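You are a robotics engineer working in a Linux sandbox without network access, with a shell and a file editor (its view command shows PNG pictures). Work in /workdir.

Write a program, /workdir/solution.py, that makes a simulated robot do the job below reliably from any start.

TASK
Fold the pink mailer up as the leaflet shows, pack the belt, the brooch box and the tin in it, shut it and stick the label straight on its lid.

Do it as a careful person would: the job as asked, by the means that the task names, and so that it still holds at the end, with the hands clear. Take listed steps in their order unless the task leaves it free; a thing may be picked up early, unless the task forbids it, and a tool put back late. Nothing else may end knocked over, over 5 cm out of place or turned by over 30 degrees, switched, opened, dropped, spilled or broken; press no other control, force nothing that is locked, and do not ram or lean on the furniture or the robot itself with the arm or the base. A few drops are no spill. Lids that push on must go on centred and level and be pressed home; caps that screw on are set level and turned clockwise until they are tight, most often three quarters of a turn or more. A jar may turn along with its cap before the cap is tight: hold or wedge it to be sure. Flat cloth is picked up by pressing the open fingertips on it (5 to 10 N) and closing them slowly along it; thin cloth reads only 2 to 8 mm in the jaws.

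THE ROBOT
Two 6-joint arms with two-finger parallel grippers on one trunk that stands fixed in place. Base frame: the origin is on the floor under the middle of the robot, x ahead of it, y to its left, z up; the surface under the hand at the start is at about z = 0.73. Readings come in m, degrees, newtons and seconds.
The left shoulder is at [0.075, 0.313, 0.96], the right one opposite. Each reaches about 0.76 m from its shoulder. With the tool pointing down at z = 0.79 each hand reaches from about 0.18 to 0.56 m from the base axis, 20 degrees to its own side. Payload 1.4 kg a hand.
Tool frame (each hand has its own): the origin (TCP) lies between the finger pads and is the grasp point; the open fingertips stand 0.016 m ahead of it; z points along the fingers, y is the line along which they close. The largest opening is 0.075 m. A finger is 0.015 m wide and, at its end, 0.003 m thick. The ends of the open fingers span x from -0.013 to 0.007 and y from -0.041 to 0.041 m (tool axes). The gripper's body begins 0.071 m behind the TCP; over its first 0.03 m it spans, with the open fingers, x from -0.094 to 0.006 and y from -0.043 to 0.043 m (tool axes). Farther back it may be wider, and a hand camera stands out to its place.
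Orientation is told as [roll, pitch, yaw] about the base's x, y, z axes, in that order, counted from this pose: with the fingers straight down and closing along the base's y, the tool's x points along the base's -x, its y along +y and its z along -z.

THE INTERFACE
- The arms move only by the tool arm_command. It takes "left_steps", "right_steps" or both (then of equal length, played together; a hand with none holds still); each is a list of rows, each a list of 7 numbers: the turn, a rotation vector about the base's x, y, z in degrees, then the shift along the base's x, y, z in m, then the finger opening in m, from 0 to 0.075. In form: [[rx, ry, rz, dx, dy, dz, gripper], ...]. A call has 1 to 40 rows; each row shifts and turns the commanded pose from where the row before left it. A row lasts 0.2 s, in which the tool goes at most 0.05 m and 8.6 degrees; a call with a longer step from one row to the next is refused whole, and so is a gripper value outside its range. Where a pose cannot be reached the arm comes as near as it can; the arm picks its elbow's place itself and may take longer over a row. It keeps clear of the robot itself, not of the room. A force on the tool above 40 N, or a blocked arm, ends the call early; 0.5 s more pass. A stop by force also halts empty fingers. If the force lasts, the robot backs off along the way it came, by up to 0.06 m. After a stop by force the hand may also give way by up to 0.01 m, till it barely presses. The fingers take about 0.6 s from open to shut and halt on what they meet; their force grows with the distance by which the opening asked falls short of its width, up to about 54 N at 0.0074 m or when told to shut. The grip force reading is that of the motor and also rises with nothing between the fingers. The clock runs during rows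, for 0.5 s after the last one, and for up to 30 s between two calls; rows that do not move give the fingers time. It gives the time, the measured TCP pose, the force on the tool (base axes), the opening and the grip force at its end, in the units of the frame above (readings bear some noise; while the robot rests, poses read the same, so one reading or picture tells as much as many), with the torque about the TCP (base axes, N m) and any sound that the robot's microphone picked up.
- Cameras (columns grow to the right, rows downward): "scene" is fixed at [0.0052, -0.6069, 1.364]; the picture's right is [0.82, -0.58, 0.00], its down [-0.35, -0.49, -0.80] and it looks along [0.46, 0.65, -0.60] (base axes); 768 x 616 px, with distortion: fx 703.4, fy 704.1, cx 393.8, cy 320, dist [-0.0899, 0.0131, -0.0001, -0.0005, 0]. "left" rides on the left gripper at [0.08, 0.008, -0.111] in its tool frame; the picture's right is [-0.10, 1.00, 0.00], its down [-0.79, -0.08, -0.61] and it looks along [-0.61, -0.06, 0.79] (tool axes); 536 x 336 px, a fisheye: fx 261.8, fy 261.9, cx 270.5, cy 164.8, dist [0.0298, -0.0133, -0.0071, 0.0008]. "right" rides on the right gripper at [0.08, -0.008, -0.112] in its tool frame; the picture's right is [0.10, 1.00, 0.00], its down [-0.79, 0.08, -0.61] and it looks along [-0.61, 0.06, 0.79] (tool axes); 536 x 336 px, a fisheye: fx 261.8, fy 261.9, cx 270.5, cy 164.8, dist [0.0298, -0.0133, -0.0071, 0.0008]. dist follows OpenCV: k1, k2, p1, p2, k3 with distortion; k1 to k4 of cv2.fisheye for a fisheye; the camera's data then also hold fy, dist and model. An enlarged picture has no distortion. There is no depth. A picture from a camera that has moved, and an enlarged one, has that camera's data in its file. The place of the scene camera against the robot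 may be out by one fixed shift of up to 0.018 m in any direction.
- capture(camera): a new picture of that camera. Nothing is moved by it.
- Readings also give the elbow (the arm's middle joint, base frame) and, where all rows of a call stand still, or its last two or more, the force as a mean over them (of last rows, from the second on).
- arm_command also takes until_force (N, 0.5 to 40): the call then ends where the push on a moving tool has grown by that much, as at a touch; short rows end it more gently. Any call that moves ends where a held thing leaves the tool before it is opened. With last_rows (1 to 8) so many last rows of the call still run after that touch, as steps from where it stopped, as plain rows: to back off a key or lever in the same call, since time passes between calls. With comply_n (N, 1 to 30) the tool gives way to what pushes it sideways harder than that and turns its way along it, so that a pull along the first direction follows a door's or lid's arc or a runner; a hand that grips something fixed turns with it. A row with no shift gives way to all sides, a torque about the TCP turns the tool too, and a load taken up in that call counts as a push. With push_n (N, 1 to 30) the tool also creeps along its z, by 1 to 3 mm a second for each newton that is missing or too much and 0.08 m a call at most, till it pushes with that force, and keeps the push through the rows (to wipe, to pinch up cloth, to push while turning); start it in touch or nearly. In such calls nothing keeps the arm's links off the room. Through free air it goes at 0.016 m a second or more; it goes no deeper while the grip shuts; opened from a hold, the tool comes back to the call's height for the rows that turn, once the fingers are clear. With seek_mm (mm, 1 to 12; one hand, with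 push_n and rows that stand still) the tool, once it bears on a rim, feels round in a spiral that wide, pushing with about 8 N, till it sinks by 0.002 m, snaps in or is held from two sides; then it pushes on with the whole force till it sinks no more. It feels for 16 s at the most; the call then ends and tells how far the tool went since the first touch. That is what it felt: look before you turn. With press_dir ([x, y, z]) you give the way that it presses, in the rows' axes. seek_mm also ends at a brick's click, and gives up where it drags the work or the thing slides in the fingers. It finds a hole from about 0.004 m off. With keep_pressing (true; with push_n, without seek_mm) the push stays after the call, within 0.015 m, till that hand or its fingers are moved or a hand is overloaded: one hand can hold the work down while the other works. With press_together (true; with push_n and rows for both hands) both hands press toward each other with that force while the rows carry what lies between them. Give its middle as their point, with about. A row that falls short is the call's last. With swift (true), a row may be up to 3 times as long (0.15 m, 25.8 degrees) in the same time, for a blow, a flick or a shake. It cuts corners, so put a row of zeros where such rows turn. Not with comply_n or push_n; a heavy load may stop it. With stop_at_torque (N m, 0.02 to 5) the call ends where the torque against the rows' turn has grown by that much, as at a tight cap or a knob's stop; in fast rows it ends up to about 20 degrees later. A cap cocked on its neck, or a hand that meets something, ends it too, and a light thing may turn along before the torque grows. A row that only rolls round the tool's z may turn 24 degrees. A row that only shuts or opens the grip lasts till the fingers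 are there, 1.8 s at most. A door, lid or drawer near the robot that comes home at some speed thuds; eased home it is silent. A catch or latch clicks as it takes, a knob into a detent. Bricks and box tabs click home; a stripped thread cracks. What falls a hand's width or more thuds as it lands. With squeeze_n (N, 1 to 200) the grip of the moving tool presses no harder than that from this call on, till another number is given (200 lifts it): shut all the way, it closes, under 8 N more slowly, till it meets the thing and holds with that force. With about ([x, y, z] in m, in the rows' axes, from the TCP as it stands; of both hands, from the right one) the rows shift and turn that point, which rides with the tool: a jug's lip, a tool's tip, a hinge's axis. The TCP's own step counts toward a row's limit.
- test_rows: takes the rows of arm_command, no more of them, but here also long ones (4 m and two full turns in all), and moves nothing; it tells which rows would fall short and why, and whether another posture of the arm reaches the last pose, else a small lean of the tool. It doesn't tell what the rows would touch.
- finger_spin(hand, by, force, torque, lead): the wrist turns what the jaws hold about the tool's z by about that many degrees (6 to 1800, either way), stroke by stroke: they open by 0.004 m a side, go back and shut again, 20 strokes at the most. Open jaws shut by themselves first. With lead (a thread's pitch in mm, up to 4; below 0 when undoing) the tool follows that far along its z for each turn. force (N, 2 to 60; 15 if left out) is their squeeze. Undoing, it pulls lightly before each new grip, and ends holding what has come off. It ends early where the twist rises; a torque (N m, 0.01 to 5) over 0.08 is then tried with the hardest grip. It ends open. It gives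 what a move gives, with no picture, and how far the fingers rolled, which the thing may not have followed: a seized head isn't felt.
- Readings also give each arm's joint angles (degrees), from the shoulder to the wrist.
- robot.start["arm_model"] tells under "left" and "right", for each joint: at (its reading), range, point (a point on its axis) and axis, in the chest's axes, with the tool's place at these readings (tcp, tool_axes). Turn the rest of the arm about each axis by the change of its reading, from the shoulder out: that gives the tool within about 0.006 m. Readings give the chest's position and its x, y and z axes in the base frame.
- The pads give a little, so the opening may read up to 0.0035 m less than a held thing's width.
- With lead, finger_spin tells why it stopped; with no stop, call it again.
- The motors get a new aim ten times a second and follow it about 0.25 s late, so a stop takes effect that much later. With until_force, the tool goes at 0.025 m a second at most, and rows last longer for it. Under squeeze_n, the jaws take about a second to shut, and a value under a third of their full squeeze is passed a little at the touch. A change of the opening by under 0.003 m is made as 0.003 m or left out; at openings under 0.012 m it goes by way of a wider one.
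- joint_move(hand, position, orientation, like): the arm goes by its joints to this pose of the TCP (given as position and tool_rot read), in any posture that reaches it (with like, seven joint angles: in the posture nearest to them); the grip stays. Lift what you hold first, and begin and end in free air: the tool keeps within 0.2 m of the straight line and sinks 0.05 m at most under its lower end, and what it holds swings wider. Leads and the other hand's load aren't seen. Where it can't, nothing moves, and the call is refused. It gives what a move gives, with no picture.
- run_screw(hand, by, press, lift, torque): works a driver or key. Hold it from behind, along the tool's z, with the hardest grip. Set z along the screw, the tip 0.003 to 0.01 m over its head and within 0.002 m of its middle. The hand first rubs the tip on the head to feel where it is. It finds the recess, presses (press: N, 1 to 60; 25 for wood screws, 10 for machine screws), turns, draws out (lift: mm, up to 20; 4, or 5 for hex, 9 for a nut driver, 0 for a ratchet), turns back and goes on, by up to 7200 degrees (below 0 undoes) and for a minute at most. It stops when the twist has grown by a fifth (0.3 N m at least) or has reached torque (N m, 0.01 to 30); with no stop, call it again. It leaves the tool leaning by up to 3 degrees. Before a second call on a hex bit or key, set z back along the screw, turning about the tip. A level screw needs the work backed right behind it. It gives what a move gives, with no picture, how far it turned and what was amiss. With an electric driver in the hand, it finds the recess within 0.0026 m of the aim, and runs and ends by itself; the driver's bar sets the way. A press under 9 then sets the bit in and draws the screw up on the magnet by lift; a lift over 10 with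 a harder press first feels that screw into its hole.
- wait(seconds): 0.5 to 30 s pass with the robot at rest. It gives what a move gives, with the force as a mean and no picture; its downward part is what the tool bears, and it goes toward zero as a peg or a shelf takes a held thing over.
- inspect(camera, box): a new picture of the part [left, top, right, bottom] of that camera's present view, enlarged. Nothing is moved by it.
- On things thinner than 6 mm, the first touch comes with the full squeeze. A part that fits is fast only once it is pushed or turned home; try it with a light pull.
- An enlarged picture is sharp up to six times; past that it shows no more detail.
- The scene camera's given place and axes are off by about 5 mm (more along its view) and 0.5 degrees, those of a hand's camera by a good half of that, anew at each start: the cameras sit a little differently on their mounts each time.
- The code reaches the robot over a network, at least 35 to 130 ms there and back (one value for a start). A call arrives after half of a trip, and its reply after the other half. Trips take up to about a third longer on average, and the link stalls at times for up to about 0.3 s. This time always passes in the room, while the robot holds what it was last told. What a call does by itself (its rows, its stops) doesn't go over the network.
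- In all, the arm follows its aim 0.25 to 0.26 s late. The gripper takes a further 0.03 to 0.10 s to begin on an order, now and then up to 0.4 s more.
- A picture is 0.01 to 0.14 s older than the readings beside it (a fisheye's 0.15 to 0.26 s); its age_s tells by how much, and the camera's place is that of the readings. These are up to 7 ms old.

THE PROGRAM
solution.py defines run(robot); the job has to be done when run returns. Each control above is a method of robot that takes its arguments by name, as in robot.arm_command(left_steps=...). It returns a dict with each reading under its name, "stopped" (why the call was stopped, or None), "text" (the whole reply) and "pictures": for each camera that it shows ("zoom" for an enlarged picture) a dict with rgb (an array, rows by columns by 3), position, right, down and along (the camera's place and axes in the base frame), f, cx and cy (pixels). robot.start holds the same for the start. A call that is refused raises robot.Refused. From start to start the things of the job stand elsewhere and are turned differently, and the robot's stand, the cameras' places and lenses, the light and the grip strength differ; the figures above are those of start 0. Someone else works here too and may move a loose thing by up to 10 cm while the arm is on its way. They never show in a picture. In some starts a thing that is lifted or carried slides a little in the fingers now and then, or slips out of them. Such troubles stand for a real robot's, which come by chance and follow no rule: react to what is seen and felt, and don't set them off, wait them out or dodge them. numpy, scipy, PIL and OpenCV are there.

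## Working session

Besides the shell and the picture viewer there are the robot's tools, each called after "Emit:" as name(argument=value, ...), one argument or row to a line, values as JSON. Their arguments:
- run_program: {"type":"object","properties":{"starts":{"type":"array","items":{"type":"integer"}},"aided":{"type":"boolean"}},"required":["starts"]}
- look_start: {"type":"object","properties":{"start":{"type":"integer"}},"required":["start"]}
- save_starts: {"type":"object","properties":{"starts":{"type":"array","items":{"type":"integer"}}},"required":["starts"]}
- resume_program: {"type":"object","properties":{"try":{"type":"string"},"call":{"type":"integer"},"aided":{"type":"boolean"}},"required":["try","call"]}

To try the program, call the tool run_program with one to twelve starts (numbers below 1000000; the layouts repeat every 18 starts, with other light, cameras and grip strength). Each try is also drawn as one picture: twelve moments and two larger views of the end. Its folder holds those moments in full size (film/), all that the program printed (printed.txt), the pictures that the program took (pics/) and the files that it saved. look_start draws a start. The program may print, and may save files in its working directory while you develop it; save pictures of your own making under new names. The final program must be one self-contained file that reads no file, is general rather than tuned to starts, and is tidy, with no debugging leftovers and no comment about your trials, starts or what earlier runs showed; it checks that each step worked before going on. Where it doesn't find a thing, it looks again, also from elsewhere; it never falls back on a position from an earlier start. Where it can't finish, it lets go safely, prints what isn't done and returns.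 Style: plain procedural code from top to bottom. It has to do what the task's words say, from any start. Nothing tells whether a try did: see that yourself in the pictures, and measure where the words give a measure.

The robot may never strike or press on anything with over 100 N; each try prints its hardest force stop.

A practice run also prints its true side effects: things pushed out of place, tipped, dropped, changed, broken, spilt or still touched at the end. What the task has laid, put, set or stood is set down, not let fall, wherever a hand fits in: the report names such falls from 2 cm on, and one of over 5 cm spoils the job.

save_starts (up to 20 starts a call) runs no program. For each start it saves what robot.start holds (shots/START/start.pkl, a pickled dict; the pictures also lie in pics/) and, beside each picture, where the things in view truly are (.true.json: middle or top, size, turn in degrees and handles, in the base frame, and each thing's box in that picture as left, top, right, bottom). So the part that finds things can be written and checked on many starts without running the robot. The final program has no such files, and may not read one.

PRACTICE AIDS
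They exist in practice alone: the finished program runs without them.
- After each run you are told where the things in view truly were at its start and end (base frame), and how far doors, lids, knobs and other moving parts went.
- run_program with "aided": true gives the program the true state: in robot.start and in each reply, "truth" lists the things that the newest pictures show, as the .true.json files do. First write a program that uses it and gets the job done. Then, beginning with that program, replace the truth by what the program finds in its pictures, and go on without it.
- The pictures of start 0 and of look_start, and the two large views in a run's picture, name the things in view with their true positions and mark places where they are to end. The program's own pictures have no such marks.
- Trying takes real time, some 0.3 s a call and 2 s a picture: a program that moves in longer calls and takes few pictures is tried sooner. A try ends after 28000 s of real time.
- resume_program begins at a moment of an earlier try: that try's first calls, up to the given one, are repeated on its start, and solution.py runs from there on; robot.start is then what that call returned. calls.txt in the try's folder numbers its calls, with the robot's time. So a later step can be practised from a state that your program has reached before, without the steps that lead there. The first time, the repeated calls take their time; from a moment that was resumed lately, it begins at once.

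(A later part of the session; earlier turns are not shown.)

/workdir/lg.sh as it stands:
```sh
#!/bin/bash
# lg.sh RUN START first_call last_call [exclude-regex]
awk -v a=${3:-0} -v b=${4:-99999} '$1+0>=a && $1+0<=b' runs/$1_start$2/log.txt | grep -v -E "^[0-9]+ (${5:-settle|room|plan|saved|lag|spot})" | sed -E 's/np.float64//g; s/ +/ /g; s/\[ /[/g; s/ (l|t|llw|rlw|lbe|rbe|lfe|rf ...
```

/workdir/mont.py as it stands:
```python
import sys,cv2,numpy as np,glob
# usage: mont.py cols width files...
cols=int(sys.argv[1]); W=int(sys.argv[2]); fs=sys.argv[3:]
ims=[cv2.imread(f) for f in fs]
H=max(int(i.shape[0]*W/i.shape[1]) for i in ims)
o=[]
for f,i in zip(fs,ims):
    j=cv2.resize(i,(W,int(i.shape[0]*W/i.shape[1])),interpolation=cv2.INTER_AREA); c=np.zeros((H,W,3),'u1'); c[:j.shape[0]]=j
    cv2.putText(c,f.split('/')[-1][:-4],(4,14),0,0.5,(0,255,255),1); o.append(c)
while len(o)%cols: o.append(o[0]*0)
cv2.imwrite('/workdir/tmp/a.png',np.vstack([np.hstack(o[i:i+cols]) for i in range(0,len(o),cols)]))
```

```bash
cd /workdir; cat src/80_pack.py
```

```text
# ---------------------------------------------------------------- packing

# Each thing's width, the tilt at which the hand clears the lid and the front wall, where it is set down, and its side.
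GOODS = {"belt": dict(width=52, tilt=46, spot=(-21, 24), side=-1),
         "brooch box": dict(width=50, tilt=46, spot=(20, 24), side=1),
         "tin": dict(width=46, tilt=21, spot=(-1, -20), side=0)}
GRIP_HEIGHT = 6.0


def is_packed(name):
    """The belt and the brooch box lie in the back corners, and the tin before them, clear of the lid's flaps."""
    here, inside = THINGS[name]["foot"], on_mailer(0, 0, CARD)
    look_for(name, "left", [here, inside, (here + inside) / 2, THINGS["tray"]["foot"], here + (60, 90, 0), here - (60, 90, 0)])
    (x, y, _), side = in_mailer(THINGS[name]["foot"]), GOODS[name]["side"]
    return is_inside(THINGS[name]["foot"]) and (side * x > 33 and y > 14 if side else abs(x) < 14 and -28 < y < -11)


def grip_pose(foot, tilt, heading, gap):
    ahead = along_mailer(cos(heading), sin(heading), 0)
    return pose(foot + GRIP_HEIGHT * UP + tilt / 12 * ahead, slanted(tilt, heading), gap)


def grips(name, foot, tilts, yaw=None, rooms=(20,)):
    """Ways down onto a thing, with some room in the jaws: onto a box by two of its faces, onto the others from any side."""
    square = name == "brooch box" and yaw is not None
    headings = yaw - MAILER["yaw"] + np.arange(0, 360, 90) if square else np.arange(0, 360, 10)
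    for room, tilt in product((12,) if is_inside(foot) else rooms, tilts):
        for heading in sorted(headings, key=lambda a: abs(wrap(a - 90))):
            way = grip_pose(foot, tilt, heading, GOODS[name]["width"] + room)
            yield [shifted(way, 55 * UP), shifted(way, 20 * UP), way]


def put_work():
    puts = [grip_pose(on_mailer(*goods["spot"], CARD), goods["tilt"], 90, goods["width"]) for goods in GOODS.values()]
    return work("left", [puts + [shifted(puts[0], 85 * UP)]])


def halfway_place(name, tilt):
    """A free place on the table where a thing can be set down as it is held, and taken again as it has to be."""
    around = outline_points()
    places = plane_grid(STATE["table edge"] + np.arange(60, 400, 30), np.arange(60, 480, 30), MAILER["place"][2]).reshape(-1, 3)
    for foot in sorted(places, key=lambda place: np.linalg.norm(place[:2] - (430, 240))):
        if min(box_gaps(foot, ROOM.values()), np.linalg.norm(around - foot, axis=1).min() - 30) > 55:
            cost, path = least_crowded("left", grips(name, foot, [tilt]))
            if cost < 40:
                return path[-1]
    raise Failed(f"there is no free place for the {name}")


def pick(name, path):
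    """Go down onto a thing, making sure on the way that it is still there, and lift it."""
    hand = "left"
    enter(hand, path)
    settle(hand)
    was, across = THINGS[name], path[0]["R"][:, 1]
    if not is_inside(was["foot"]):
        view = take(hand)
        keep("thing", [view])  #dev
        if not spot(name, [view], was["foot"], 24) or np.linalg.norm(THINGS[name]["foot"] - was["foot"]) > 20:
            raise Failed(f"the {name} is not where it was")
    path = [shifted(way, (THINGS[name]["foot"] - was["foot"]) @ across * across) for way in path]
    ARM[hand]["way_out"] = path[::-1]
    move({hand: path[1]}, speed=12)
    settle(hand)
    move({hand: path[2]}, speed=4, rest=0)
    move({hand: shifted(path[2], gap=GOODS[name]["width"], shut=0)}, rest=5, squeeze_n=20)
    snap(hand); show(hand, f"grip {read_gap(hand):.1f}")  #dev
    if not -9 < read_gap(hand) - GOODS[name]["width"] < 3:
        raise Failed(f"the {name} was not gripped squarely")
    move({hand: shifted(path[0], gap=read_gap(hand), shut=0)}, speed=10, rest=0)
    ARM[hand]["way_out"] = []
    return path[2]


def above(way):
    """Places over a pose in the mailer, away from the lid."""
    return [shifted(way, along_mailer(0, -height * 0.15 * (in_mailer(way["p"])[1] > 0), height)) for height in (24, 55, 85)]


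def put(name, down):
    """Carry what the left hand holds to a pose, set it down and let go."""
    hand, width = "left", read_gap("left")
    down = dict(down, gap=width, shut=0)
    travel(hand, above(down)[-1], bulk=24)
    settle(hand)
    snap(hand); show(hand, f"over {read_gap(hand):.1f}")  #dev
    if read_gap(hand) < width - 12:
        raise Failed(f"the {name} slipped out of the fingers")
    free = pose(down["p"], down["R"], width + 7)
    ARM[hand]["way_out"] = [free, *above(free)]
    move({hand: [*above(down)[::-1], shifted(down, 8 * UP)]}, speed=8, rest=0)
    move({hand: shifted(down, -1 * UP, force=-2 * UP)}, speed=2, push=1)
    snap(hand); show(hand, "down"); things()  #dev
    move({hand: [free, free, above(free)[0]]}, speed=6, rest=0, squeeze_n=200)
    release(hand)
    THINGS[name] = dict(THINGS[name], foot=on_ground(down["p"] - down["R"][:, 2] * (5, 5, 0)))


def push_aside(name):
    """The open hand does not fit beside a side wall, so a thing is pushed there with the shut fingers."""
    goods, (x, y, _) = GOODS[name], in_mailer(THINGS[name]["foot"])
    behind, end, back = (grip_pose(on_mailer(*point, CARD + 1), goods["tilt"], 90, 0) for point in
                         ((x - goods["side"] * (goods["width"] / 2 + 7), min(y, 24)), (17 * goods["side"], 24), (10 * goods["side"], 24)))
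    enter("left", [*above(behind)[::-1], behind])
    settle("left")
    move({"left": [*above(behind)[::-1], behind]}, speed=8, rest=0)
    ARM["left"]["way_out"] = [back, *above(back)]
    move({"left": [end, end, back]}, speed=4, rest=0)
    snap("left"); things()  #dev
    release("left")


def carry_in(name):
    """A thing that cannot be taken at about the tilt at which it goes into the mailer is first moved to a handier place."""
    goods, thing = GOODS[name], THINGS[name]
    cost, path = least_crowded("left", grips(name, thing["foot"], goods["tilt"] + vec(0, -4, 4, -8, 8, -12), thing["yaw"]))
    note("room", "left", cost)  #dev
    if cost < 450:
        down = grip_pose(on_mailer(*goods["spot"], CARD), goods["tilt"], 90, 0)
    else:
        path = roomiest("left", grips(name, thing["foot"], range(0, 53, 4), thing["yaw"], (20, 12)))
        down = halfway_place(name, np.degrees(np.arccos(-path[0]["R"][2, 2])))
    taken, width = pick(name, path), read_gap("left")
    try:
        put(name, down)
    except Failed:
        if read_gap("left") > width - 12 and not ARM["left"]["way_out"]:
            put(name, taken)
        raise


def pack(name):
    def can_be_pushed():
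        x, y, _ = in_mailer(THINGS[name]["foot"])
        return is_inside(THINGS[name]["foot"]) and GOODS[name]["side"] * x > 0 and y > 8

    if make_room([put_work()], 200):
        return
    STATE["at work on"] = ("tray", *GOODS)
    ROOM.pop(name, None)
    if not can_be_pushed():
        carry_in(name)
    if can_be_pushed():
        push_aside(name)


# ---------------------------------------------------------------- the lid

def lid_work():
    """Paths by which the right hand takes the upright lid by its edge, over its flat wing and clear of the tuck flap."""
    across, up, _ = panel_axes("lid")

    def path(pitch, y, flip):
        way = pose(on_mailer(*on_panel("lid", 63, y)), tool(-cos(pitch) * across - sin(pitch) * up, flip * up), 36)
        return [shifted(way, -82 * way["R"][:, 2]), shifted(way, -40 * way["R"][:, 2]), way]

    return work("right", [path(pitch, y, flip) for pitch, y in ((22, 146), (30, 145), (38, 143), (46, 150)) for flip in (1, -1)],
                shapes=[folded({"tuck": angle}, ("lid", "right lid wing")) for angle in (fold("tuck"), 60, 120)])


def pinch_tuck(hand):
    """Take the folded tuck flap, and so keep the lid upright."""
    s = SIDE[hand]
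    across, along, face = panel_axes("tuck")

    def path(slant, flip):
        z = -s * sin(slant) * across - cos(slant) * along
        way = pose(on_mailer(*on_panel("tuck", s * 35, 240)), tool(z, flip * cross(z, face)), 30)
        return [shifted(way, -62 * way["R"][:, 2]), way]

    pinch(hand, roomiest(hand, (path(slant, flip) for slant in (45, 35, 55, 25, 65) for flip in (1, -1)),
                         [folded(without=("tuck",))]))
    bear(hand, 5, on_mailer(*on_panel("lid", s * 20, 218.5)))


def tuck_is_folded():
    return fold("tuck") > 52


def wing_is_folded(hand):
    return fold(hand + " lid wing") > 86.5


def fold_tuck_and_left_wing():
    """The tuck flap is left short of square, so that its spring will hold the lid shut."""
    if make_room([lid_work(), shut_work()]):
        return
    pinch("right", best_path(lid_work()))
    bear("right", 10)
    look("lid", "tuck", "left lid wing")
    if not tuck_is_folded():
        fold_flap("left", "tuck", (-30, 218.5), 122, (6, 3), 45)
        look("lid", "tuck")
    if tuck_is_folded() and not wing_is_folded("left"):
        fold_flap("left", "left lid wing", (-77.5, 168), 165 if fold("left lid wing") < 70 else 170, (2.3, 1.2))


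def fold_right_wing():
    if make_room([lid_work(), shut_work()]):
        return
    pinch_tuck("left")
    look("lid", "tuck", "right lid wing")
    fold_flap("right", "right lid wing", (77.5, 168), 165 if fold("right lid wing") < 70 else 170, (2.6, 1.2))


def shut_path(start, tuck, swing, flip, first_tilt):
    """One finger bends the tuck flap in, the other leads the lid down behind it and presses it home."""
    hinge = on_panel("lid", 0, 115)

    def ray(angle):
        return vec(0, -sin(angle), cos(angle))

    def way(behind, tilt, gap, force):
        R = tool(cos(swing) * ray(180 + tilt) - sin(swing) * X_AXIS, flip * X_AXIS)
        return pose(on_mailer(*(behind + gap / 2 * ray(90 + tilt))), R, gap, along_mailer(0, *force))

    def both(lid, tuck, force, wider=0.0, rise=0.0):
        corner, tilt = hinge + 103.5 * ray(lid), np.interp(lid, (0, 60), (first_tilt, 30))
        ahead = corner + 37 * ray(lid + tuck) + CARD / 2 * ray(lid + tuck - 90)
        line, back = ray(90 + tilt), ray(lid - 90)
        gap = wider + (CARD / 2 - (ahead - corner) @ back) / (-line @ back)
        return way(ahead - gap * line + rise * UP, tilt, gap, force)

    def one(lid, tilt, gap, force=3.5):
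        return way(hinge + 72 * ray(lid) + CARD / 2 * ray(lid - 90), tilt, gap, (0, -force))

    down = np.interp(start, (15, 45), (-4.5, -2.5))
    return [both(start, tuck, (0, 0), 10, 35), both(start, tuck, (0, 0), 10, 6), both(start, tuck, (0, 0), 8),
            both(start, 90, (0, down), 6), both(start, 105, (0.3, down), 5), both(start + 2, 122, (0.3, down)),
            *(both(lid, np.interp(lid, (0, 60), (122, 114)), (-np.interp(lid, (15, 40), (2, 0)), np.interp(lid, (15, 45), (-4.5, -2.5))))
              for lid in (10, 20, 30, 40, 50, 58, 64, 69) if lid > start + 3),
            one(71, 15, 44), one(74, 0, 48), one(82, 0, 52), one(90, 0, 52), one(90, 0, 52, 9)]


def lid_is_shut():
    return fold("lid") + fold("back wall") > 174


def shut_work(start=0.0, tuck=68.0):
    return work("right", [shut_path(start, tuck, swing, flip, tilt) for tilt in (-14, -6) for swing in (0, 15, 30) for flip in (1, -1)])


def shut_lid():
    start = np.clip(fold("lid") - 3, 0, 55)
    if start < 15 and make_room([shut_work(), label_work()]):
        return
    path = best_path(shut_work(start, fold("tuck")))
    enter("right", path)
    move({"right": path[1]}, speed=8)
    settle("right")
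    for first in range(2, len(path), 2):
        move({"right": path[first:first + 2]}, speed=7, push=2)
        closeup(); show("right", f"lid {read_gap('right'):.1f}")  #dev
    release("right", [slack(path[-1]), slack(path[-1], 150)])
    MAILER["folds"].update({"lid": 90.0, "tuck": 90.0})


# ---------------------------------------------------------------- the label

LABEL_SPOT, LID_TOP = 23.0, 62.5
LABEL_FREE = 60.0       # how much of the label hangs from the fingertips
SHUT = dict.fromkeys(("lid", "tuck", "left lid wing", "right lid wing"), 90.0)


def label_is_on():
    x, y, z = in_mailer(THINGS["label"]["foot"])
    return abs(x - LABEL_SPOT) < 25 and abs(y) < 16 and abs(z - LID_TOP) < 8


def label_axes(yaw, pitch, swing, flip):
    """Tool axes with the jaws' plane sloping down along a label."""
    T = turn(yaw * UP) @ turn(-pitch * X_AXIS)
    z = T @ vec(-sin(swing), cos(swing), 0)
    return axes(z, flip * cross(z, T[:, 2]))


def label_pick(swing, flip):
    """(cost, path) onto the label's free end; the flatter the fingers lie, the less they bend it."""
    label = THINGS["label"]
    T, choices = turn(label["yaw"] * UP), []
    for pitch in (32, 40, 48, 56):
        way = pose(label["foot"] + T @ vec(0, 38 - LABEL_FREE, 3), label_axes(label["yaw"], pitch, swing, flip), 26 + (pitch - 32) / 2)
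        path = [shifted(way, T @ vec(0, -35, -4)), shifted(way, -4 * UP), way, shifted(way, 62 * UP, gap=0.0)]
        choices.append((least_crowded("right", [path], [folded(SHUT)], [])[0] + 0.6 * (pitch - 32) ** 2 + 0.04 * swing ** 2, path))
    return min(choices, key=lambda choice: choice[0])


def label_work():
    """Paths that take the label, bring its far end and then all of it down on the lid, and back out from under it."""
    paths, costs = [], []
    furnish()
    STATE["at work on"] = ("feeder",)
    ROOM.pop("label", None)
    takings = {(swing, flip): label_pick(swing, flip) for swing in (0, 15, -15, 30, -30, 45, -45) for flip in (1, -1)}
    STATE["at work on"] = ()
    furnish()
    for (swing, flip), (cost, taking) in takings.items():
        for pitch in (32, 40, 48, 56) if np.isfinite(cost) else ():
            R = label_axes(MAILER["yaw"], pitch, swing, flip)
            path = [pose(on_mailer(LABEL_SPOT - 1, 36 - (LABEL_FREE - 1) * cos(a), LID_TOP + (LABEL_FREE - 1) * sin(a)), R) for a in np.linspace(pitch + 4, 8, 5)]
            paths.append(path + [shifted(path[-1], along_mailer(0, -30, 3), gap=10.0, taking=taking)])
            costs.append(cost + 0.4 * (pitch - 32) ** 2)
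    if not paths:
        raise Failed("the label is out of reach")
    return work("right", paths, shapes=[folded(SHUT)], tolls=np.array(costs) - min(costs))


def stick_label():
    look_for("label", "right", [THINGS["feeder"]["foot"]] * 2)
    THINGS["feeder"] = THINGS["label"]
    job = label_work()
    place, yaw, _ = find_place([[job]], toll=400)
    if not is_here(place, yaw):
        return drag(place, yaw, (62, 45), LID_TOP)
    *lay, out = best_path(job)
    ready, under, grip, lifted = out["taking"]
    STATE["at work on"] = ("feeder", "label")
    enter("right", [ready, under, grip])
    settle("right")
    snap("right")  #dev
    move({"right": [under, grip]}, speed=5)
    settle("right")
    move({"right": shifted(grip, gap=0.0)}, rest=4, squeeze_n=200)
    snap("right"); lab("shut")  #dev
    ARM["right"]["way_out"] = []
    move({"right": lifted}, speed=3)
    snap("right"); lab("lifted")  #dev
    left_behind = locate("label", [take("right")], THINGS["label"]["foot"], 7)
    note("left behind", *left_behind.values())  #dev
    if left_behind["clearness"] > 0.7:
        raise Failed("the label stayed on its feeder")
    del ROOM["label"]
    travel("right", shifted(lay[0], 25 * UP), bulk=10)
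    settle("right")
    snap("right"); closeup(130); lab("over")  #dev
    move({"right": lay}, speed=3)
    free = shifted(lay[-1], 3 * UP, gap=10.0)
    away = [shifted(out, along_mailer(*step)) for step in ((0, -8, 30), (70, -8, 55), (140, 0, 80))]
    hold("left", [(LABEL_SPOT, 22, LID_TOP)], [free, out, *away], [], 6, (24, 0))
    move({"right": free}, rest=3)
    move({"right": out}, speed=2, rest=0)
    move({"right": away}, rest=0)
    go_home("right")
    first = ARM["left"]["aim"]
    for y in (8, -6, -20, -32, 33):
        way, last = shifted(first, along_mailer(0, y - 22, 0)), ARM["left"]["aim"]
        move({"left": [slack(last), slack(last, 7), slack(way, 7)]}, speed=6, rest=0)
        ARM["left"]["way_out"] = [slack(way), slack(way, 8), slack(way, 25)]
        land("left", way)
    release("left")
    closeup(130); lab("end")  #dev
    look_for("label", "left", [on_mailer(LABEL_SPOT, 0, LID_TOP)] * 2)
```

```bash
cd /workdir; cat src/99_run.py src/20_motion.py src/60_moves.py
```

```text
# ---------------------------------------------------------------- the job

def repeat(step, is_done, panels, tries):
    """Work at a step, look at what came of it, and go on till it is done."""
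    STATE.update(drags=0, caution=0)
    for _ in range(tries):
        if is_done():
            return
        attempt(step)
        if not attempt(withdraw):
            withdraw()
        look(*panels)
    if not is_done():
        raise Failed("it did not work in several tries")


def get_ready():
    """finding the things"""
    calibrate()
    survey()


def do_front_wall():
    """folding the front wall"""
    repeat(raise_front_wall, lambda: fold("front wall") > 77, ["front wall"], 8)


def do_back_wall():
    """folding the back wall"""
    repeat(raise_back_wall, lambda: fold("back wall") > 70, ["front wall", "back wall", "lid"], 7)


def do_right_ears():
    """folding the right ears"""
    repeat(lambda: fold_ears("right"), lambda: ears_are_in("right"), ["front wall", "back wall", *ears("right")], 5)


def do_left_ears():
    """folding the left ears"""
    repeat(lambda: fold_ears("left"), lambda: ears_are_in("left"), ["front wall", "back wall", *ears("left")], 5)


def do_left_side():
    """rolling and locking the left side"""
    repeat(fold_left_side, lambda: side_is_locked("left"), ["back wall", "left back ear", *side_panels("left")], 5)


def do_right_side():
    """rolling and locking the right side"""
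    repeat(fold_right_side, lambda: side_is_locked("right"), side_panels("right"), 4)


def do_packing():
    """packing the belt, the brooch box and the tin"""
    for name in GOODS:
        if not attempt(repeat, lambda: pack(name), lambda: is_packed(name), ["lid"], 6) and not is_inside(THINGS[name]["foot"]):
            raise Failed(f"the {name} is not in the mailer")
    withdraw()


def do_left_flaps():
    """folding the tuck flap and the lid's left wing"""
    repeat(fold_tuck_and_left_wing, lambda: tuck_is_folded() and wing_is_folded("left"), ["lid", "tuck", "left lid wing"], 5)


def do_right_wing():
    """folding the lid's right wing"""
    repeat(fold_right_wing, lambda: wing_is_folded("right"), ["lid", "tuck", "right lid wing"], 5)


def do_lid():
    """shutting the lid"""
    repeat(shut_lid, lid_is_shut, ["lid", "tuck"], 4)


def do_label():
    """sticking the label on"""
    repeat(stick_label, label_is_on, [], 4)


STEPS = [get_ready, do_front_wall, do_back_wall, do_right_ears, do_left_ears, do_left_side, do_right_side, do_packing,
         do_left_flaps, do_right_wing, do_lid, do_label]


def run(robot):
    start_arms(robot)
    for number, step in enumerate(STEPS):
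        if not attempt(step):
            print("Not done:", "; ".join(rest.__doc__ for rest in STEPS[number:]))
            break
    else:
        print("The mailer is folded, packed, shut and labelled.")
    attempt(withdraw)


# ---------------------------------------------------------------- moving the arms
# Paths are planned for the true fingertips. The commands differ from them by the calibrated
# errors of the joints, by what the soft joints need to push with a given force, and by their friction.

ARM = {}
# Rows: the joints' offsets, their sag for each N m, and the shift and turn of the camera on its mount.
USUAL_ERRORS = np.array([[0] * 6, [0, 0.06, 0.07, 0.45, 0.4, 0], [0] * 6], float)
ERROR_SPREAD = np.array([[2] * 6, [0, 0.03, 0.05, 0.2, 0.2, 0], [3, 3, 3, 0.3, 0.3, 0.3]])
FLEX = vec(0.06, 0.06, 0.07, 0.45, 0.4, 0.4)             # degrees a N m by which the links give, unseen by the motors
FRICTION = vec(0.2, 0.45, 0.4, 0.35, 0.25, 0.25)       # degrees by which a joint trails its command
# By how much a command may lead each joint, the fingertips, and these beyond 4 mm a newton, before the arm counts as blocked.
MOST_LAG = vec(7.5, 7.5, 7.5, 11, 11, 11, 112, 38)


def start_arms(robot):
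    STATE.update({"robot": robot, "reply": robot.start, "heard": "", "at work on": (), "drags": 0, "caution": 0, "locked": []})
    for hand in HANDS:
        ARM[hand] = dict(zip(("offset", "sag", "mount"), USUAL_ERRORS), way_out=[])
        (p, R), (eye, camera_axes) = read_pose(hand), given_pose(robot.start["pictures"][hand])
        ARM[hand]["camera"] = (R.T @ (eye - p), R.T @ camera_axes)
        restart_arm(hand, 1000 * robot.start[hand + "_finger_gap"])


def pose(p, R, gap=0.0, force=(0, 0, 0), finger=0):
    """A waypoint. With finger +1 or -1, p is the end of that finger's pad instead of the middle."""
    return dict(p=np.asarray(p, float) - finger * gap / 2 * R[..., 1], R=R, gap=float(gap),
                force=np.asarray(force, float), torque=np.zeros(3), finger=finger)


def contact(way):
    return way["p"] + np.asarray(way["finger"] * way["gap"] / 2)[..., None] * way["R"][..., 1]


def read_pose(hand):
    reply = STATE["reply"]
    R = Rotation.from_euler("xyz", reply[hand + "_tool_rot"], degrees=True).as_matrix() @ TOOL_DOWN
    return 1000 * vec(*reply[hand + "_position"]) + TIP * R[:, 2], R


def given_pose(picture):
    """The place and axes of a camera as its picture tells them."""
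    u, _, v = np.linalg.svd(np.array([picture["right"], picture["down"], picture["along"]]).T)
    return 1000 * np.array(picture["position"]), u @ v


def read_joints(hand):
    return inverse(hand, *read_pose(hand))[0]


def joint_error(hand, q, load=0.0):
    """By how much the joints truly stand off their readings, while they push with these torques."""
    return ARM[hand]["offset"] + ARM[hand]["sag"] * gravity_torque(hand, q) - FLEX * load


def true_pose(hand):
    q = read_joints(hand)
    return forward(hand, q + joint_error(hand, q, ARM[hand]["load"]))[:2]


def read_gap(hand):
    return 1000 * STATE["reply"][hand + "_finger_gap"]


def restart_arm(hand, gap, load=0.0):
    """After a stop the arm is commanded to about where it reads, or read while it still bore a load."""
    q = read_joints(hand)
    ARM[hand].update(command=forward(hand, q + FLEX * load)[:2], q=q, drift=np.zeros(6), trim=np.zeros(6), load=0.0, exact=False)
    ARM[hand]["aim"] = pose(*true_pose(hand), min(gap, 75))


def between(a, b, t):
    w = {k: a[k] + t * (b[k] - a[k]) for k in ("p", "gap", "force", "torque", "finger")}
    return {**b, **w, "R": turn(t * rotvec(b["R"] @ a["R"].T)) @ a["R"]}


def push_torque(hand, q, way):
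    """The joints' torques for a waypoint's force; less if the arm would lag so far as to count as blocked."""
    wrench = np.concatenate([np.degrees(way["force"]) / 1000, way["torque"]], -1)
    slopes = jacobian(hand, q, contact(way))
    torque = (wrench[..., None] * slopes).sum(-2)
    lag = torque / STIFFNESS
    tip_lag = np.linalg.norm(slopes[..., :3, :] @ lag[..., None], axis=-2)
    lags = np.concatenate([np.abs(lag), tip_lag, tip_lag - 4 * np.sqrt(dot(way["force"], way["force"]))], -1)
    return torque / np.maximum(1, (lags / MOST_LAG).max(-1, keepdims=True))


def as_commanded(hand, way):
    """The pose that the robot is told for a waypoint, which is the one that its own guard looks at."""
    q = inverse(hand, way["p"], way["R"])[0]
    torque = push_torque(hand, q, way)
    p, R = forward(hand, q - joint_error(hand, q, torque) + torque / STIFFNESS)[:2]
    return {**way, "p": p, "R": R}


def row_to(hand, way):
    """The row of arm_command that takes a hand to a waypoint close by."""
    arm = ARM[hand]
    q, margin = inverse(hand, way["p"], way["R"])
    if margin < 0:
        raise Failed(f"a place is out of the {hand} arm's reach")
    torque = push_torque(hand, q, way)
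    q = q - joint_error(hand, q, torque)
    arm["drift"] = np.clip(arm["drift"] + (q - arm["q"]) / 0.25, -1, 1)
    arm["trim"] = arm["trim"] * np.exp(-np.abs(q - arm["q"]) / 3)
    p, R = forward(hand, q + torque / STIFFNESS + FRICTION * arm["drift"] + arm["trim"])[:2]
    p0, R0 = arm["command"]
    shift = (p - TIP * R[:, 2]) - (p0 - TIP * R0[:, 2])
    arm.update(command=(p, R), aim=way, q=q, load=torque)
    return [*rotvec(R @ R0.T), *(shift / 1000), float(np.clip(way.get("shut", way["gap"]), 0, 75)) / 1000]


def play(ways, **options):
    """Play as many waypoints, a row each, as fit in one call. Gives how many were passed, and any reason to stop."""
    before = {hand: dict(ARM[hand]) for hand in ways[0]}
    steps, numbers = {hand + "_steps": [] for hand in before}, []
    try:
        for number, way in enumerate(ways):
            if len(numbers) > 35:
                break
            rows = [row_to(hand, way[hand]) for hand in before]
            count = int(max(max(np.linalg.norm(r[:3]) / 8.4, np.linalg.norm(r[3:6]) / 0.048) for r in rows)) + 1
            numbers += [number] * count
            for step, r in zip(steps.values(), rows):
                step += [[float(v) / count for v in r[:6]] + [r[6]]] * count
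        verdict = STATE["robot"].test_rows(**steps)["text"]
        if "fall short" in verdict:
            STATE["caution"] += 7
            raise Failed("the arms cannot make a move: " + verdict)
    except Failed:
        ARM.update(before)
        raise
    STATE["reply"] = STATE["robot"].arm_command(**steps, **options)
    STATE["heard"] += STATE["reply"].get("heard") or ""
    stop = STATE["reply"]["stopped"]
    row = re.search(r"row (\d+)", stop or "")
    return numbers[int(row[1]) - 1] if row else numbers[-1] + 1, stop


def spaced(paths, speed, spin, push):
    """The hands' waypoints for each row, at so many mm, degrees and newtons a row."""
    paths = {hand: [ARM[hand]["aim"]] + (path if isinstance(path, list) else [path]) for hand, path in paths.items()}
    longest = max(map(len, paths.values()))
    paths = {hand: path + path[-1:] * (longest - len(path)) for hand, path in paths.items()}
    ways = []
    for i in range(1, longest):
        count = max(max(np.linalg.norm(path[i]["p"] - path[i - 1]["p"]) / speed,
                        np.linalg.norm(rotvec(path[i]["R"] @ path[i - 1]["R"].T)) / spin,
                        np.linalg.norm(path[i]["force"] - path[i - 1]["force"]) / push,
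                        abs(path[i]["gap"] - path[i - 1]["gap"]) / 25) for path in paths.values())
        count = max(1, int(np.ceil(count - 1e-6)))
        ways += [{hand: between(path[i - 1], path[i], (k + 1) / count) for hand, path in paths.items()}
                 for k in range(count)]
    return ways


def move(paths, speed=20.0, spin=6.0, push=4.0, rest=1, patience=2, **options):
    """Lead one hand or both through waypoints. A stop slackens both arms; they go on gently, so many times."""
    ways = spaced(paths, speed, spin, push)
    ways += ways[-1:] * rest
    while ways:
        passed, stop = play(ways, **options)
        ways = ways[passed:]
        if stop:
            note("STOP", stop[:70])  #dev
            aims = {hand: ARM[hand]["aim"] for hand in HANDS}
            for hand, aim in aims.items():
                restart_arm(hand, aim["gap"], ARM[hand]["load"] * (hand not in stop))
                ARM[hand]["aim"]["shut"] = aim.get("shut", aim["gap"])
            patience -= 1
            if patience < 0:
                raise Failed("an arm was stopped: " + stop)
            ways = [{**aims, **way} for way in ways]
            ways = spaced(ways[0] if ways else aims, 3, 2, 1.5) + ways[1:]


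def jump(hand, way):
    """Go by the joints to a pose in free air; this also tells the robot the exact command."""
    q = inverse(hand, way["p"], way["R"])[0]
    q = q - joint_error(hand, q)
    p, R = forward(hand, q)[:2]
    STATE["reply"] = STATE["robot"].joint_move(
        hand=hand, position=[float(v) for v in (p - TIP * R[:, 2]) / 1000],
        orientation=[float(v) for v in Rotation.from_matrix(R @ TOOL_DOWN).as_euler("xyz", degrees=True)],
        like=[float(v) for v in np.insert(q, 2, 0)])
    ARM[hand].update(command=(p, R), aim=dict(way, gap=ARM[hand]["aim"]["gap"]), q=q, drift=np.zeros(6), trim=np.zeros(6),
                     exact=True)


def settle(hand, tolerance=1.0):
    """In free air, nudge the joints until the fingertips are where they are meant to be."""
    for _ in range(4):
        arm = ARM[hand]
        lag = arm["q"] - read_joints(hand)
        slope = jacobian(hand, arm["q"])[:3]
        if np.linalg.norm(slope @ lag) < tolerance:
            break
        large = np.linalg.norm(slope * lag, axis=0) > tolerance / 2
        arm["trim"] = arm["trim"] + np.where(large & (lag * arm["drift"] > 0), lag, 0)
        arm["drift"] = np.where(large, np.sign(lag), arm["drift"])
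        move({hand: arm["aim"]}, rest=0)
    note("settle", hand, _, jacobian(hand, arm["q"])[:3] @ (arm["q"] - read_joints(hand)))  #dev


# ---------------------------------------------------------------- ways of handling the card
# A hand that is at work has a way out, by which it leaves when it is done or when something goes wrong.

def tool(z, x):
    """Tool axes from directions in the mailer's frame."""
    return axes(along_mailer(*z), along_mailer(*x))


def slanted(tilt, heading, roll=0.0):
    """Tool axes that point down and, by the tilt, along a heading in the mailer's frame (0 is X, 90 is Y)."""
    out = vec(cos(heading), sin(heading), 0)
    R = tool(sin(tilt) * out - cos(tilt) * UP, -out)
    return turn(roll * R[:, 2]) @ R


def overhang(R, thickness=3.0):
    """How far the lowest corner of a fingertip lies under the middle of its end."""
    return 4.0 * abs(R[2, 0]) + thickness * abs(R[2, 1])


def shifted(way, shift=(0, 0, 0), **changes):
    return {**way, "p": way["p"] + shift, **changes}


def slack(way, rise=0.0):
    return shifted(way, rise * UP, force=np.zeros(3), torque=np.zeros(3))


def carried(way, place, yaw):
    """A waypoint as it is when the mailer has gone to another place."""
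    T = turn((yaw - MAILER["yaw"]) * UP)
    return {**way, "p": place + (way["p"] - MAILER["place"]) @ T.T, "R": T @ way["R"], "force": way["force"] @ T.T}


def pause(seconds):
    STATE["reply"] = STATE["robot"].wait(seconds=seconds)


def enter(hand, path, bulk=0.0):
    """Go to the beginning of a path, which is also the way out."""
    travel(hand, path[0], rest=0, bulk=bulk)
    ARM[hand]["way_out"] = path[::-1]


def release(hand, way_out=None):
    """Ease off, open as far as on the way in, and leave."""
    way, out = ARM[hand]["aim"], way_out or ARM[hand]["way_out"]
    ARM[hand]["way_out"] = []
    if out:
        out = out[np.argmin([np.linalg.norm(w["p"] - way["p"]) for w in out]):]
        out = [pose(w["p"], w["R"], w["gap"]) for w in out]
        opened = pose(way["p"], way["R"], out[0]["gap"])
        if opened["gap"] > way.get("shut", way["gap"]) + 3:
            move({hand: slack(way)}, push=3, rest=0)
            out = [opened, opened] + out
        move({hand: out}, speed=11, rest=0, squeeze_n=200)


def withdraw():
    """Both hands let go, the one that holds the mailer down last, and go home."""
    order = sorted(HANDS, key=lambda hand: ARM[hand].get("holding", False))
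    for hand in order:
        release(hand)
        ARM[hand]["holding"] = False
    STATE["at work on"] = ()
    for hand in order[::-1]:
        go_home(hand)


def go_home(hand):
    way = ARM[hand]["aim"]
    if np.linalg.norm(way["p"] - home(hand)["p"]) > 15:
        travel(hand, home(hand), rest=0)
    if not ARM[hand]["exact"]:
        jump(hand, home(hand))


def land(hand, way):
    """From above a place, come down gently and then press as the waypoint says."""
    move({hand: slack(way, 5)}, speed=8, rest=0)
    move({hand: [slack(way, -1.5), shifted(way, force=-4 * UP)]}, speed=1.5, push=1, rest=0)
    move({hand: way}, push=3)


def press_on(hand, way, force):
    enter(hand, [slack(way, 25), slack(way, 8), slack(way)])
    land(hand, shifted(way, force=-force * UP))
    show(hand, "press")  #dev


def hold(hand, spots, beside, folds, force=18.0, gaps=(60, 40, 0)):
    """Press the mailer down at one of some spots, out of the way of the other hand and of the coming folds."""
    best, least = None, np.inf
    for rank, gap in enumerate(gaps):
        level = (np.abs(JAW_LINE[:, 2]) < 0.02) | (gap == 0)
        for spot in spots:
            k = knot((*spot, CARD)[:3], -UP, [{}, *folds], -force * UP, gap, only=level & (POINTING[:, 2] < -0.55))
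            stances, cost, _ = knot_costs(hand, k, beside)
            way = knot_pose(k, stances)
            cost = cost + crowding(hand, slack(way, 25), k["shapes"][:1], beside[:1]) + 60 * rank
            cost = cost + 0.01 * np.degrees(np.arccos(-POINTING[stances, 2])) ** 2
            if len(cost) and cost.min() < least:
                best, least = knot_pose(k, stances[cost.argmin()]), cost.min()
    note("hold", hand, least)  #dev
    if best is None:
        raise Failed(f"there is no room for the {hand} hand to hold the mailer")
    press_on(hand, best, force)
    ARM[hand]["holding"] = True


def pinch(hand, path):
    """Go in along a path and shut the fingers on the faces of a panel."""
    enter(hand, path)
    settle(hand)
    move({hand: path[1:]}, speed=10)
    settle(hand)
    move({hand: shifted(path[-1], gap=CARD, shut=0)}, rest=3, squeeze_n=200)
    show(hand, f"pinched {read_gap(hand):.1f}")  #dev
    if not 1 < read_gap(hand) < 5:
        raise Failed(f"the {hand} hand did not get hold of the card")
    ARM[hand]["holding"] = True


def bear(hand, force, point=None):
    """Bear down on what a hand has pinched, as if at another point if one is given."""
    way = ARM[hand]["aim"]
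    lever = np.zeros(3) if point is None else point - way["p"]
    move({hand: shifted(way, force=-force * UP, torque=cross(lever, -force * UP) / 1000)}, push=2.5, rest=0)


def softness(hand, direction):
    """Millimetres by which the fingertips give to a newton."""
    slopes = direction @ jacobian(hand, ARM[hand]["q"])[:3]
    return float((np.degrees(slopes) / 1000 / STIFFNESS) @ slopes)


def follow(hand, path, hinge, axis, most=3.0):
    """Push a flap round its crease, as hard as it takes to keep up with the waypoints. A pinching hand bears the push."""
    holder, extra, moved = other(hand), 0.0, np.zeros(3)
    grip, (p0, R0) = ARM[holder]["aim"], true_pose(holder)
    for aim in path:
        lag, aimed = 0.0, cross(axis, contact(aim) - hinge)
        for _ in range(3):
            way = shifted(aim, moved, force=turn(-lag / 2 * axis) @ (aim["force"] + extra * unit(aimed)))
            if "shut" in grip:
                back = -0.8 * way["force"] * (1, 1, 0)
                brace = dict(grip, force=grip["force"] + back, torque=cross(way["p"] - grip["p"], back) / 1000)
                move({hand: way, holder: brace}, speed=8, push=2, rest=0)
                p, R = true_pose(holder)
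                moved = p + R @ R0.T @ (hinge - p0) - hinge
            else:
                move({hand: way}, speed=6, push=2, rest=0)
            p, R = true_pose(hand)
            got = cross(axis, contact(dict(way, p=p, R=R)) - hinge - moved)
            lag = angle_of(got @ aimed, cross(got, aimed) @ axis)
            note(f"lag {lag:.0f} r {np.linalg.norm(got):.0f} extra {extra:.1f} moved {moved.round()}", tstr())  #dev
            behind = np.radians(lag) * np.linalg.norm(aimed)
            last, extra = extra, float(np.clip(extra + 0.7 * behind / softness(hand, unit(aimed)), -0.7, most))
            if lag < 10 or last == most:
                break
        if lag > 45:
            raise Failed(f"a flap does not give way to the {hand} hand")


def fold_flap(hand, name, spot, top, forces, reach=42):
    """Fold a flap over with the shut fingers, while the other hand holds the mailer. The spot is on its crease."""
    start, hinge, frame = fold(name), on_panel(name, *spot), panel_axes(name, {name: 0})
    out, face = PANELS[name]["out"] @ frame, frame[2]

    def at(angle, r=reach, away=0.0, share=1.0, rise=0.0):
        push = -sin(angle) * out + cos(angle) * face
        point = hinge + r * (cos(angle) * out + sin(angle) * face) - (CARD / 2 + away) * push + rise * UP
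        force = share * (np.interp(angle, (55, 90), forces) if start < 20 else forces[1])
        return knot(point, push, {name: angle}, force * push, only=POINTING @ push > -0.5, panel=name)

    angles = np.linspace(start, top, int((top - start) / 15) + 2)[1:]
    path = plan(hand, [at(start, reach + 26, 14, 0, 20), at(start, away=12, share=0), at(start, share=0),
                       *(at(angle) for angle in angles)])
    grip = ARM[other(hand)]["aim"]
    enter(hand, path)
    move({hand: path[1]}, speed=10)
    settle(hand)
    move({hand: path[2]}, speed=6, rest=0)
    follow(hand, path[3:], on_mailer(*hinge), along_mailer(*cross(out, face)))
    pause(2)
    closeup(); show(hand, name)  #dev
    rest = MAILER["folds"][name] = 0.6 * (top - 9)
    back = [slack(way) for way, angle in zip(path[2:], (start, *angles)) if angle > rest - 28][::-1]
    away = least_crowded(hand, ([shifted(back[-1], a * along_mailer(*out) + b * UP)] for a, b in ((35, 15), (20, 25), (8, 25))))[1]
    move({hand: back + (away or []), other(hand): grip}, speed=12, rest=0)
    ARM[hand]["way_out"] = []
```

```bash
cd /workdir; W=170 ./lg.sh 083 40 1564 1610; echo; cat dev/zz.py; ls runs/083_start40/pics | tail -60 | head -70 | tr '\n' ' '
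```

```text
1564 LOOK 6 c=0.96 moved -0.6,1.0,0.2 l:3 t:71 rlw:94 | err -1.1,-0.1,-0.6 !lwt:90/82 !liw:90/98 | M[380 5 731] -76 t0 lbe=90 lfe=90 liw=98 llw=94 low=90 lwt=82 rfe=90 rw
1564 ===== 10 do_lid t=1789 real=1430
1564 place 34.7 [379.5 4.5 730.6] -76.6 0
1581 lid 44.0 r aim [0. 39. 165.1] is [1.4 35.3 153.5] M[380 5 731] -76 t0 bw=90 fw=90 llw=94 lwt=82 l=8 riw=91 rlw=92 row=90 rwt=88 t=108
1584 lid 34.2 r aim [0. 35.6 145. ] is [2. 30.1 136.1] M[380 5 731] -76 t0 bw=90 fw=90 llw=94 lwt=82 l=8 riw=91 rlw=92 row=90 rwt=88 t=132
1587 lid 34.4 r aim [0. 11. 134.5] is [1.3 8.9 128.8] M[378 3 731] -76 t0 bw=91 fw=90 llw=94 lwt=82 l=20 riw=91 rlw=92 row=90 rwt=88 t=131
1590 lid 38.1 r aim [0. -10.5 114.3] is [0.8 -5.1 117.4] M[372 3 731] -78 t0 bw=91 fw=90 llw=94 lwt=82 l=26 riw=91 rlw=92 row=90 rwt=88 t=134
1593 lid 41.2 r aim [0. -22.2 90.8] is [-0.6 -14.7 97. ] M[372 4 731] -78 t0 bw=91 fw=90 llw=94 lwt=82 l=42 rfe=90 riw=91 rlw=92 rwt=88 t=135
1596 lid 44.8 r aim [0. -22.2 74.1] is [-2.4 -12.4 86.8] M[375 5 731] -77 t0 bw=91 fw=90 llw=94 lwt=82 l=48 rfe=90 riw=91 rlw=92 rwt=88 t=134
1599 lid 48.2 r aim [0. -38.8 83.8] is [-1.5 -22.3 92.9] M[373 4 731] -77 t0 bw=91 fw=90 llw=94 lwt=82 l=54 rfe=90 riw=91 rlw=92 rwt=88 t=121
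1602 lid 53.2 r aim [0. -44. 64.] is [-2.7 -30.1 77.3] M[373 6 731] -77 t0 bw=91 fw=90 llw=94 lwt=82 l=73 rfe=90 riw=91 rlw=92 rwt=88 t=109
1605 lid 53.8 r aim [0. -44. 64.] is [-2.2 -31.3 74.9] M[373 6 731] -77 t0 bw=91 fw=90 llw=94 l=76 rfe=90 riw=91 rlw=92 row=90 rwt=88 t=107

# zz.py RUN START cols width call [call..] : montage of the pictures taken at (or last before) these calls
import sys,glob,re,os
d=glob.glob(f'/workdir/runs/{sys.argv[1]}_start{sys.argv[2]}')[0]
calls=[(int(l.split()[0]),l.split()[3]) for l in open(d+'/calls.txt') if l[0].isdigit() and l.split()[3].rstrip(':') in('inspect','capture')]
pics=sorted((f for f in glob.glob(d+'/pics/*.png') if not os.path.basename(f).startswith('000_')),key=lambda f:int(os.path.basename(f).split('_')[0]))
if len(pics)!=len(calls): print('mismatch',len(pics),len(calls))
fs=[[p for (n,_),p in zip(calls,pics) if n<=int(c)][-1] for c in sys.argv[5:]]
os.system(f'python3 /workdir/mont.py {sys.argv[3]} {sys.argv[4]} '+' '.join(fs))
670_zoom.json 670_zoom.png 704_left.json 704_left.png 707_left.json 707_left.png 710_left.json 710_left.png 713_zoom.json 713_zoom.png 750_zoom.json 750_zoom.png 791_zoom.json 791_zoom.png 804_left.json 804_left.png 807_left.json 807_left.png 810_left.json 810_left.png 816_right.json 816_right.png 819_right.json 819_right.png 822_right.json 822_right.png 825_zoom.json 825_zoom.png 848_left.json 848_left.png 851_left.json 851_left.png 854_left.json 854_left.png 858_zoom.json 858_zoom.png 865_zoom.json 865_zoom.png 876_zoom.json 876_zoom.png 928_zoom.json 928_zoom.png 937_zoom.json 937_zoom.png 954_left.json 954_left.png 958_left.json 958_left.png 961_left.json 961_left.png 966_right.json 966_right.png 969_right.json 969_right.png 972_right.json 972_right.png 975_zoom.json 975_zoom.png 999_right.json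 999_right.png 
```

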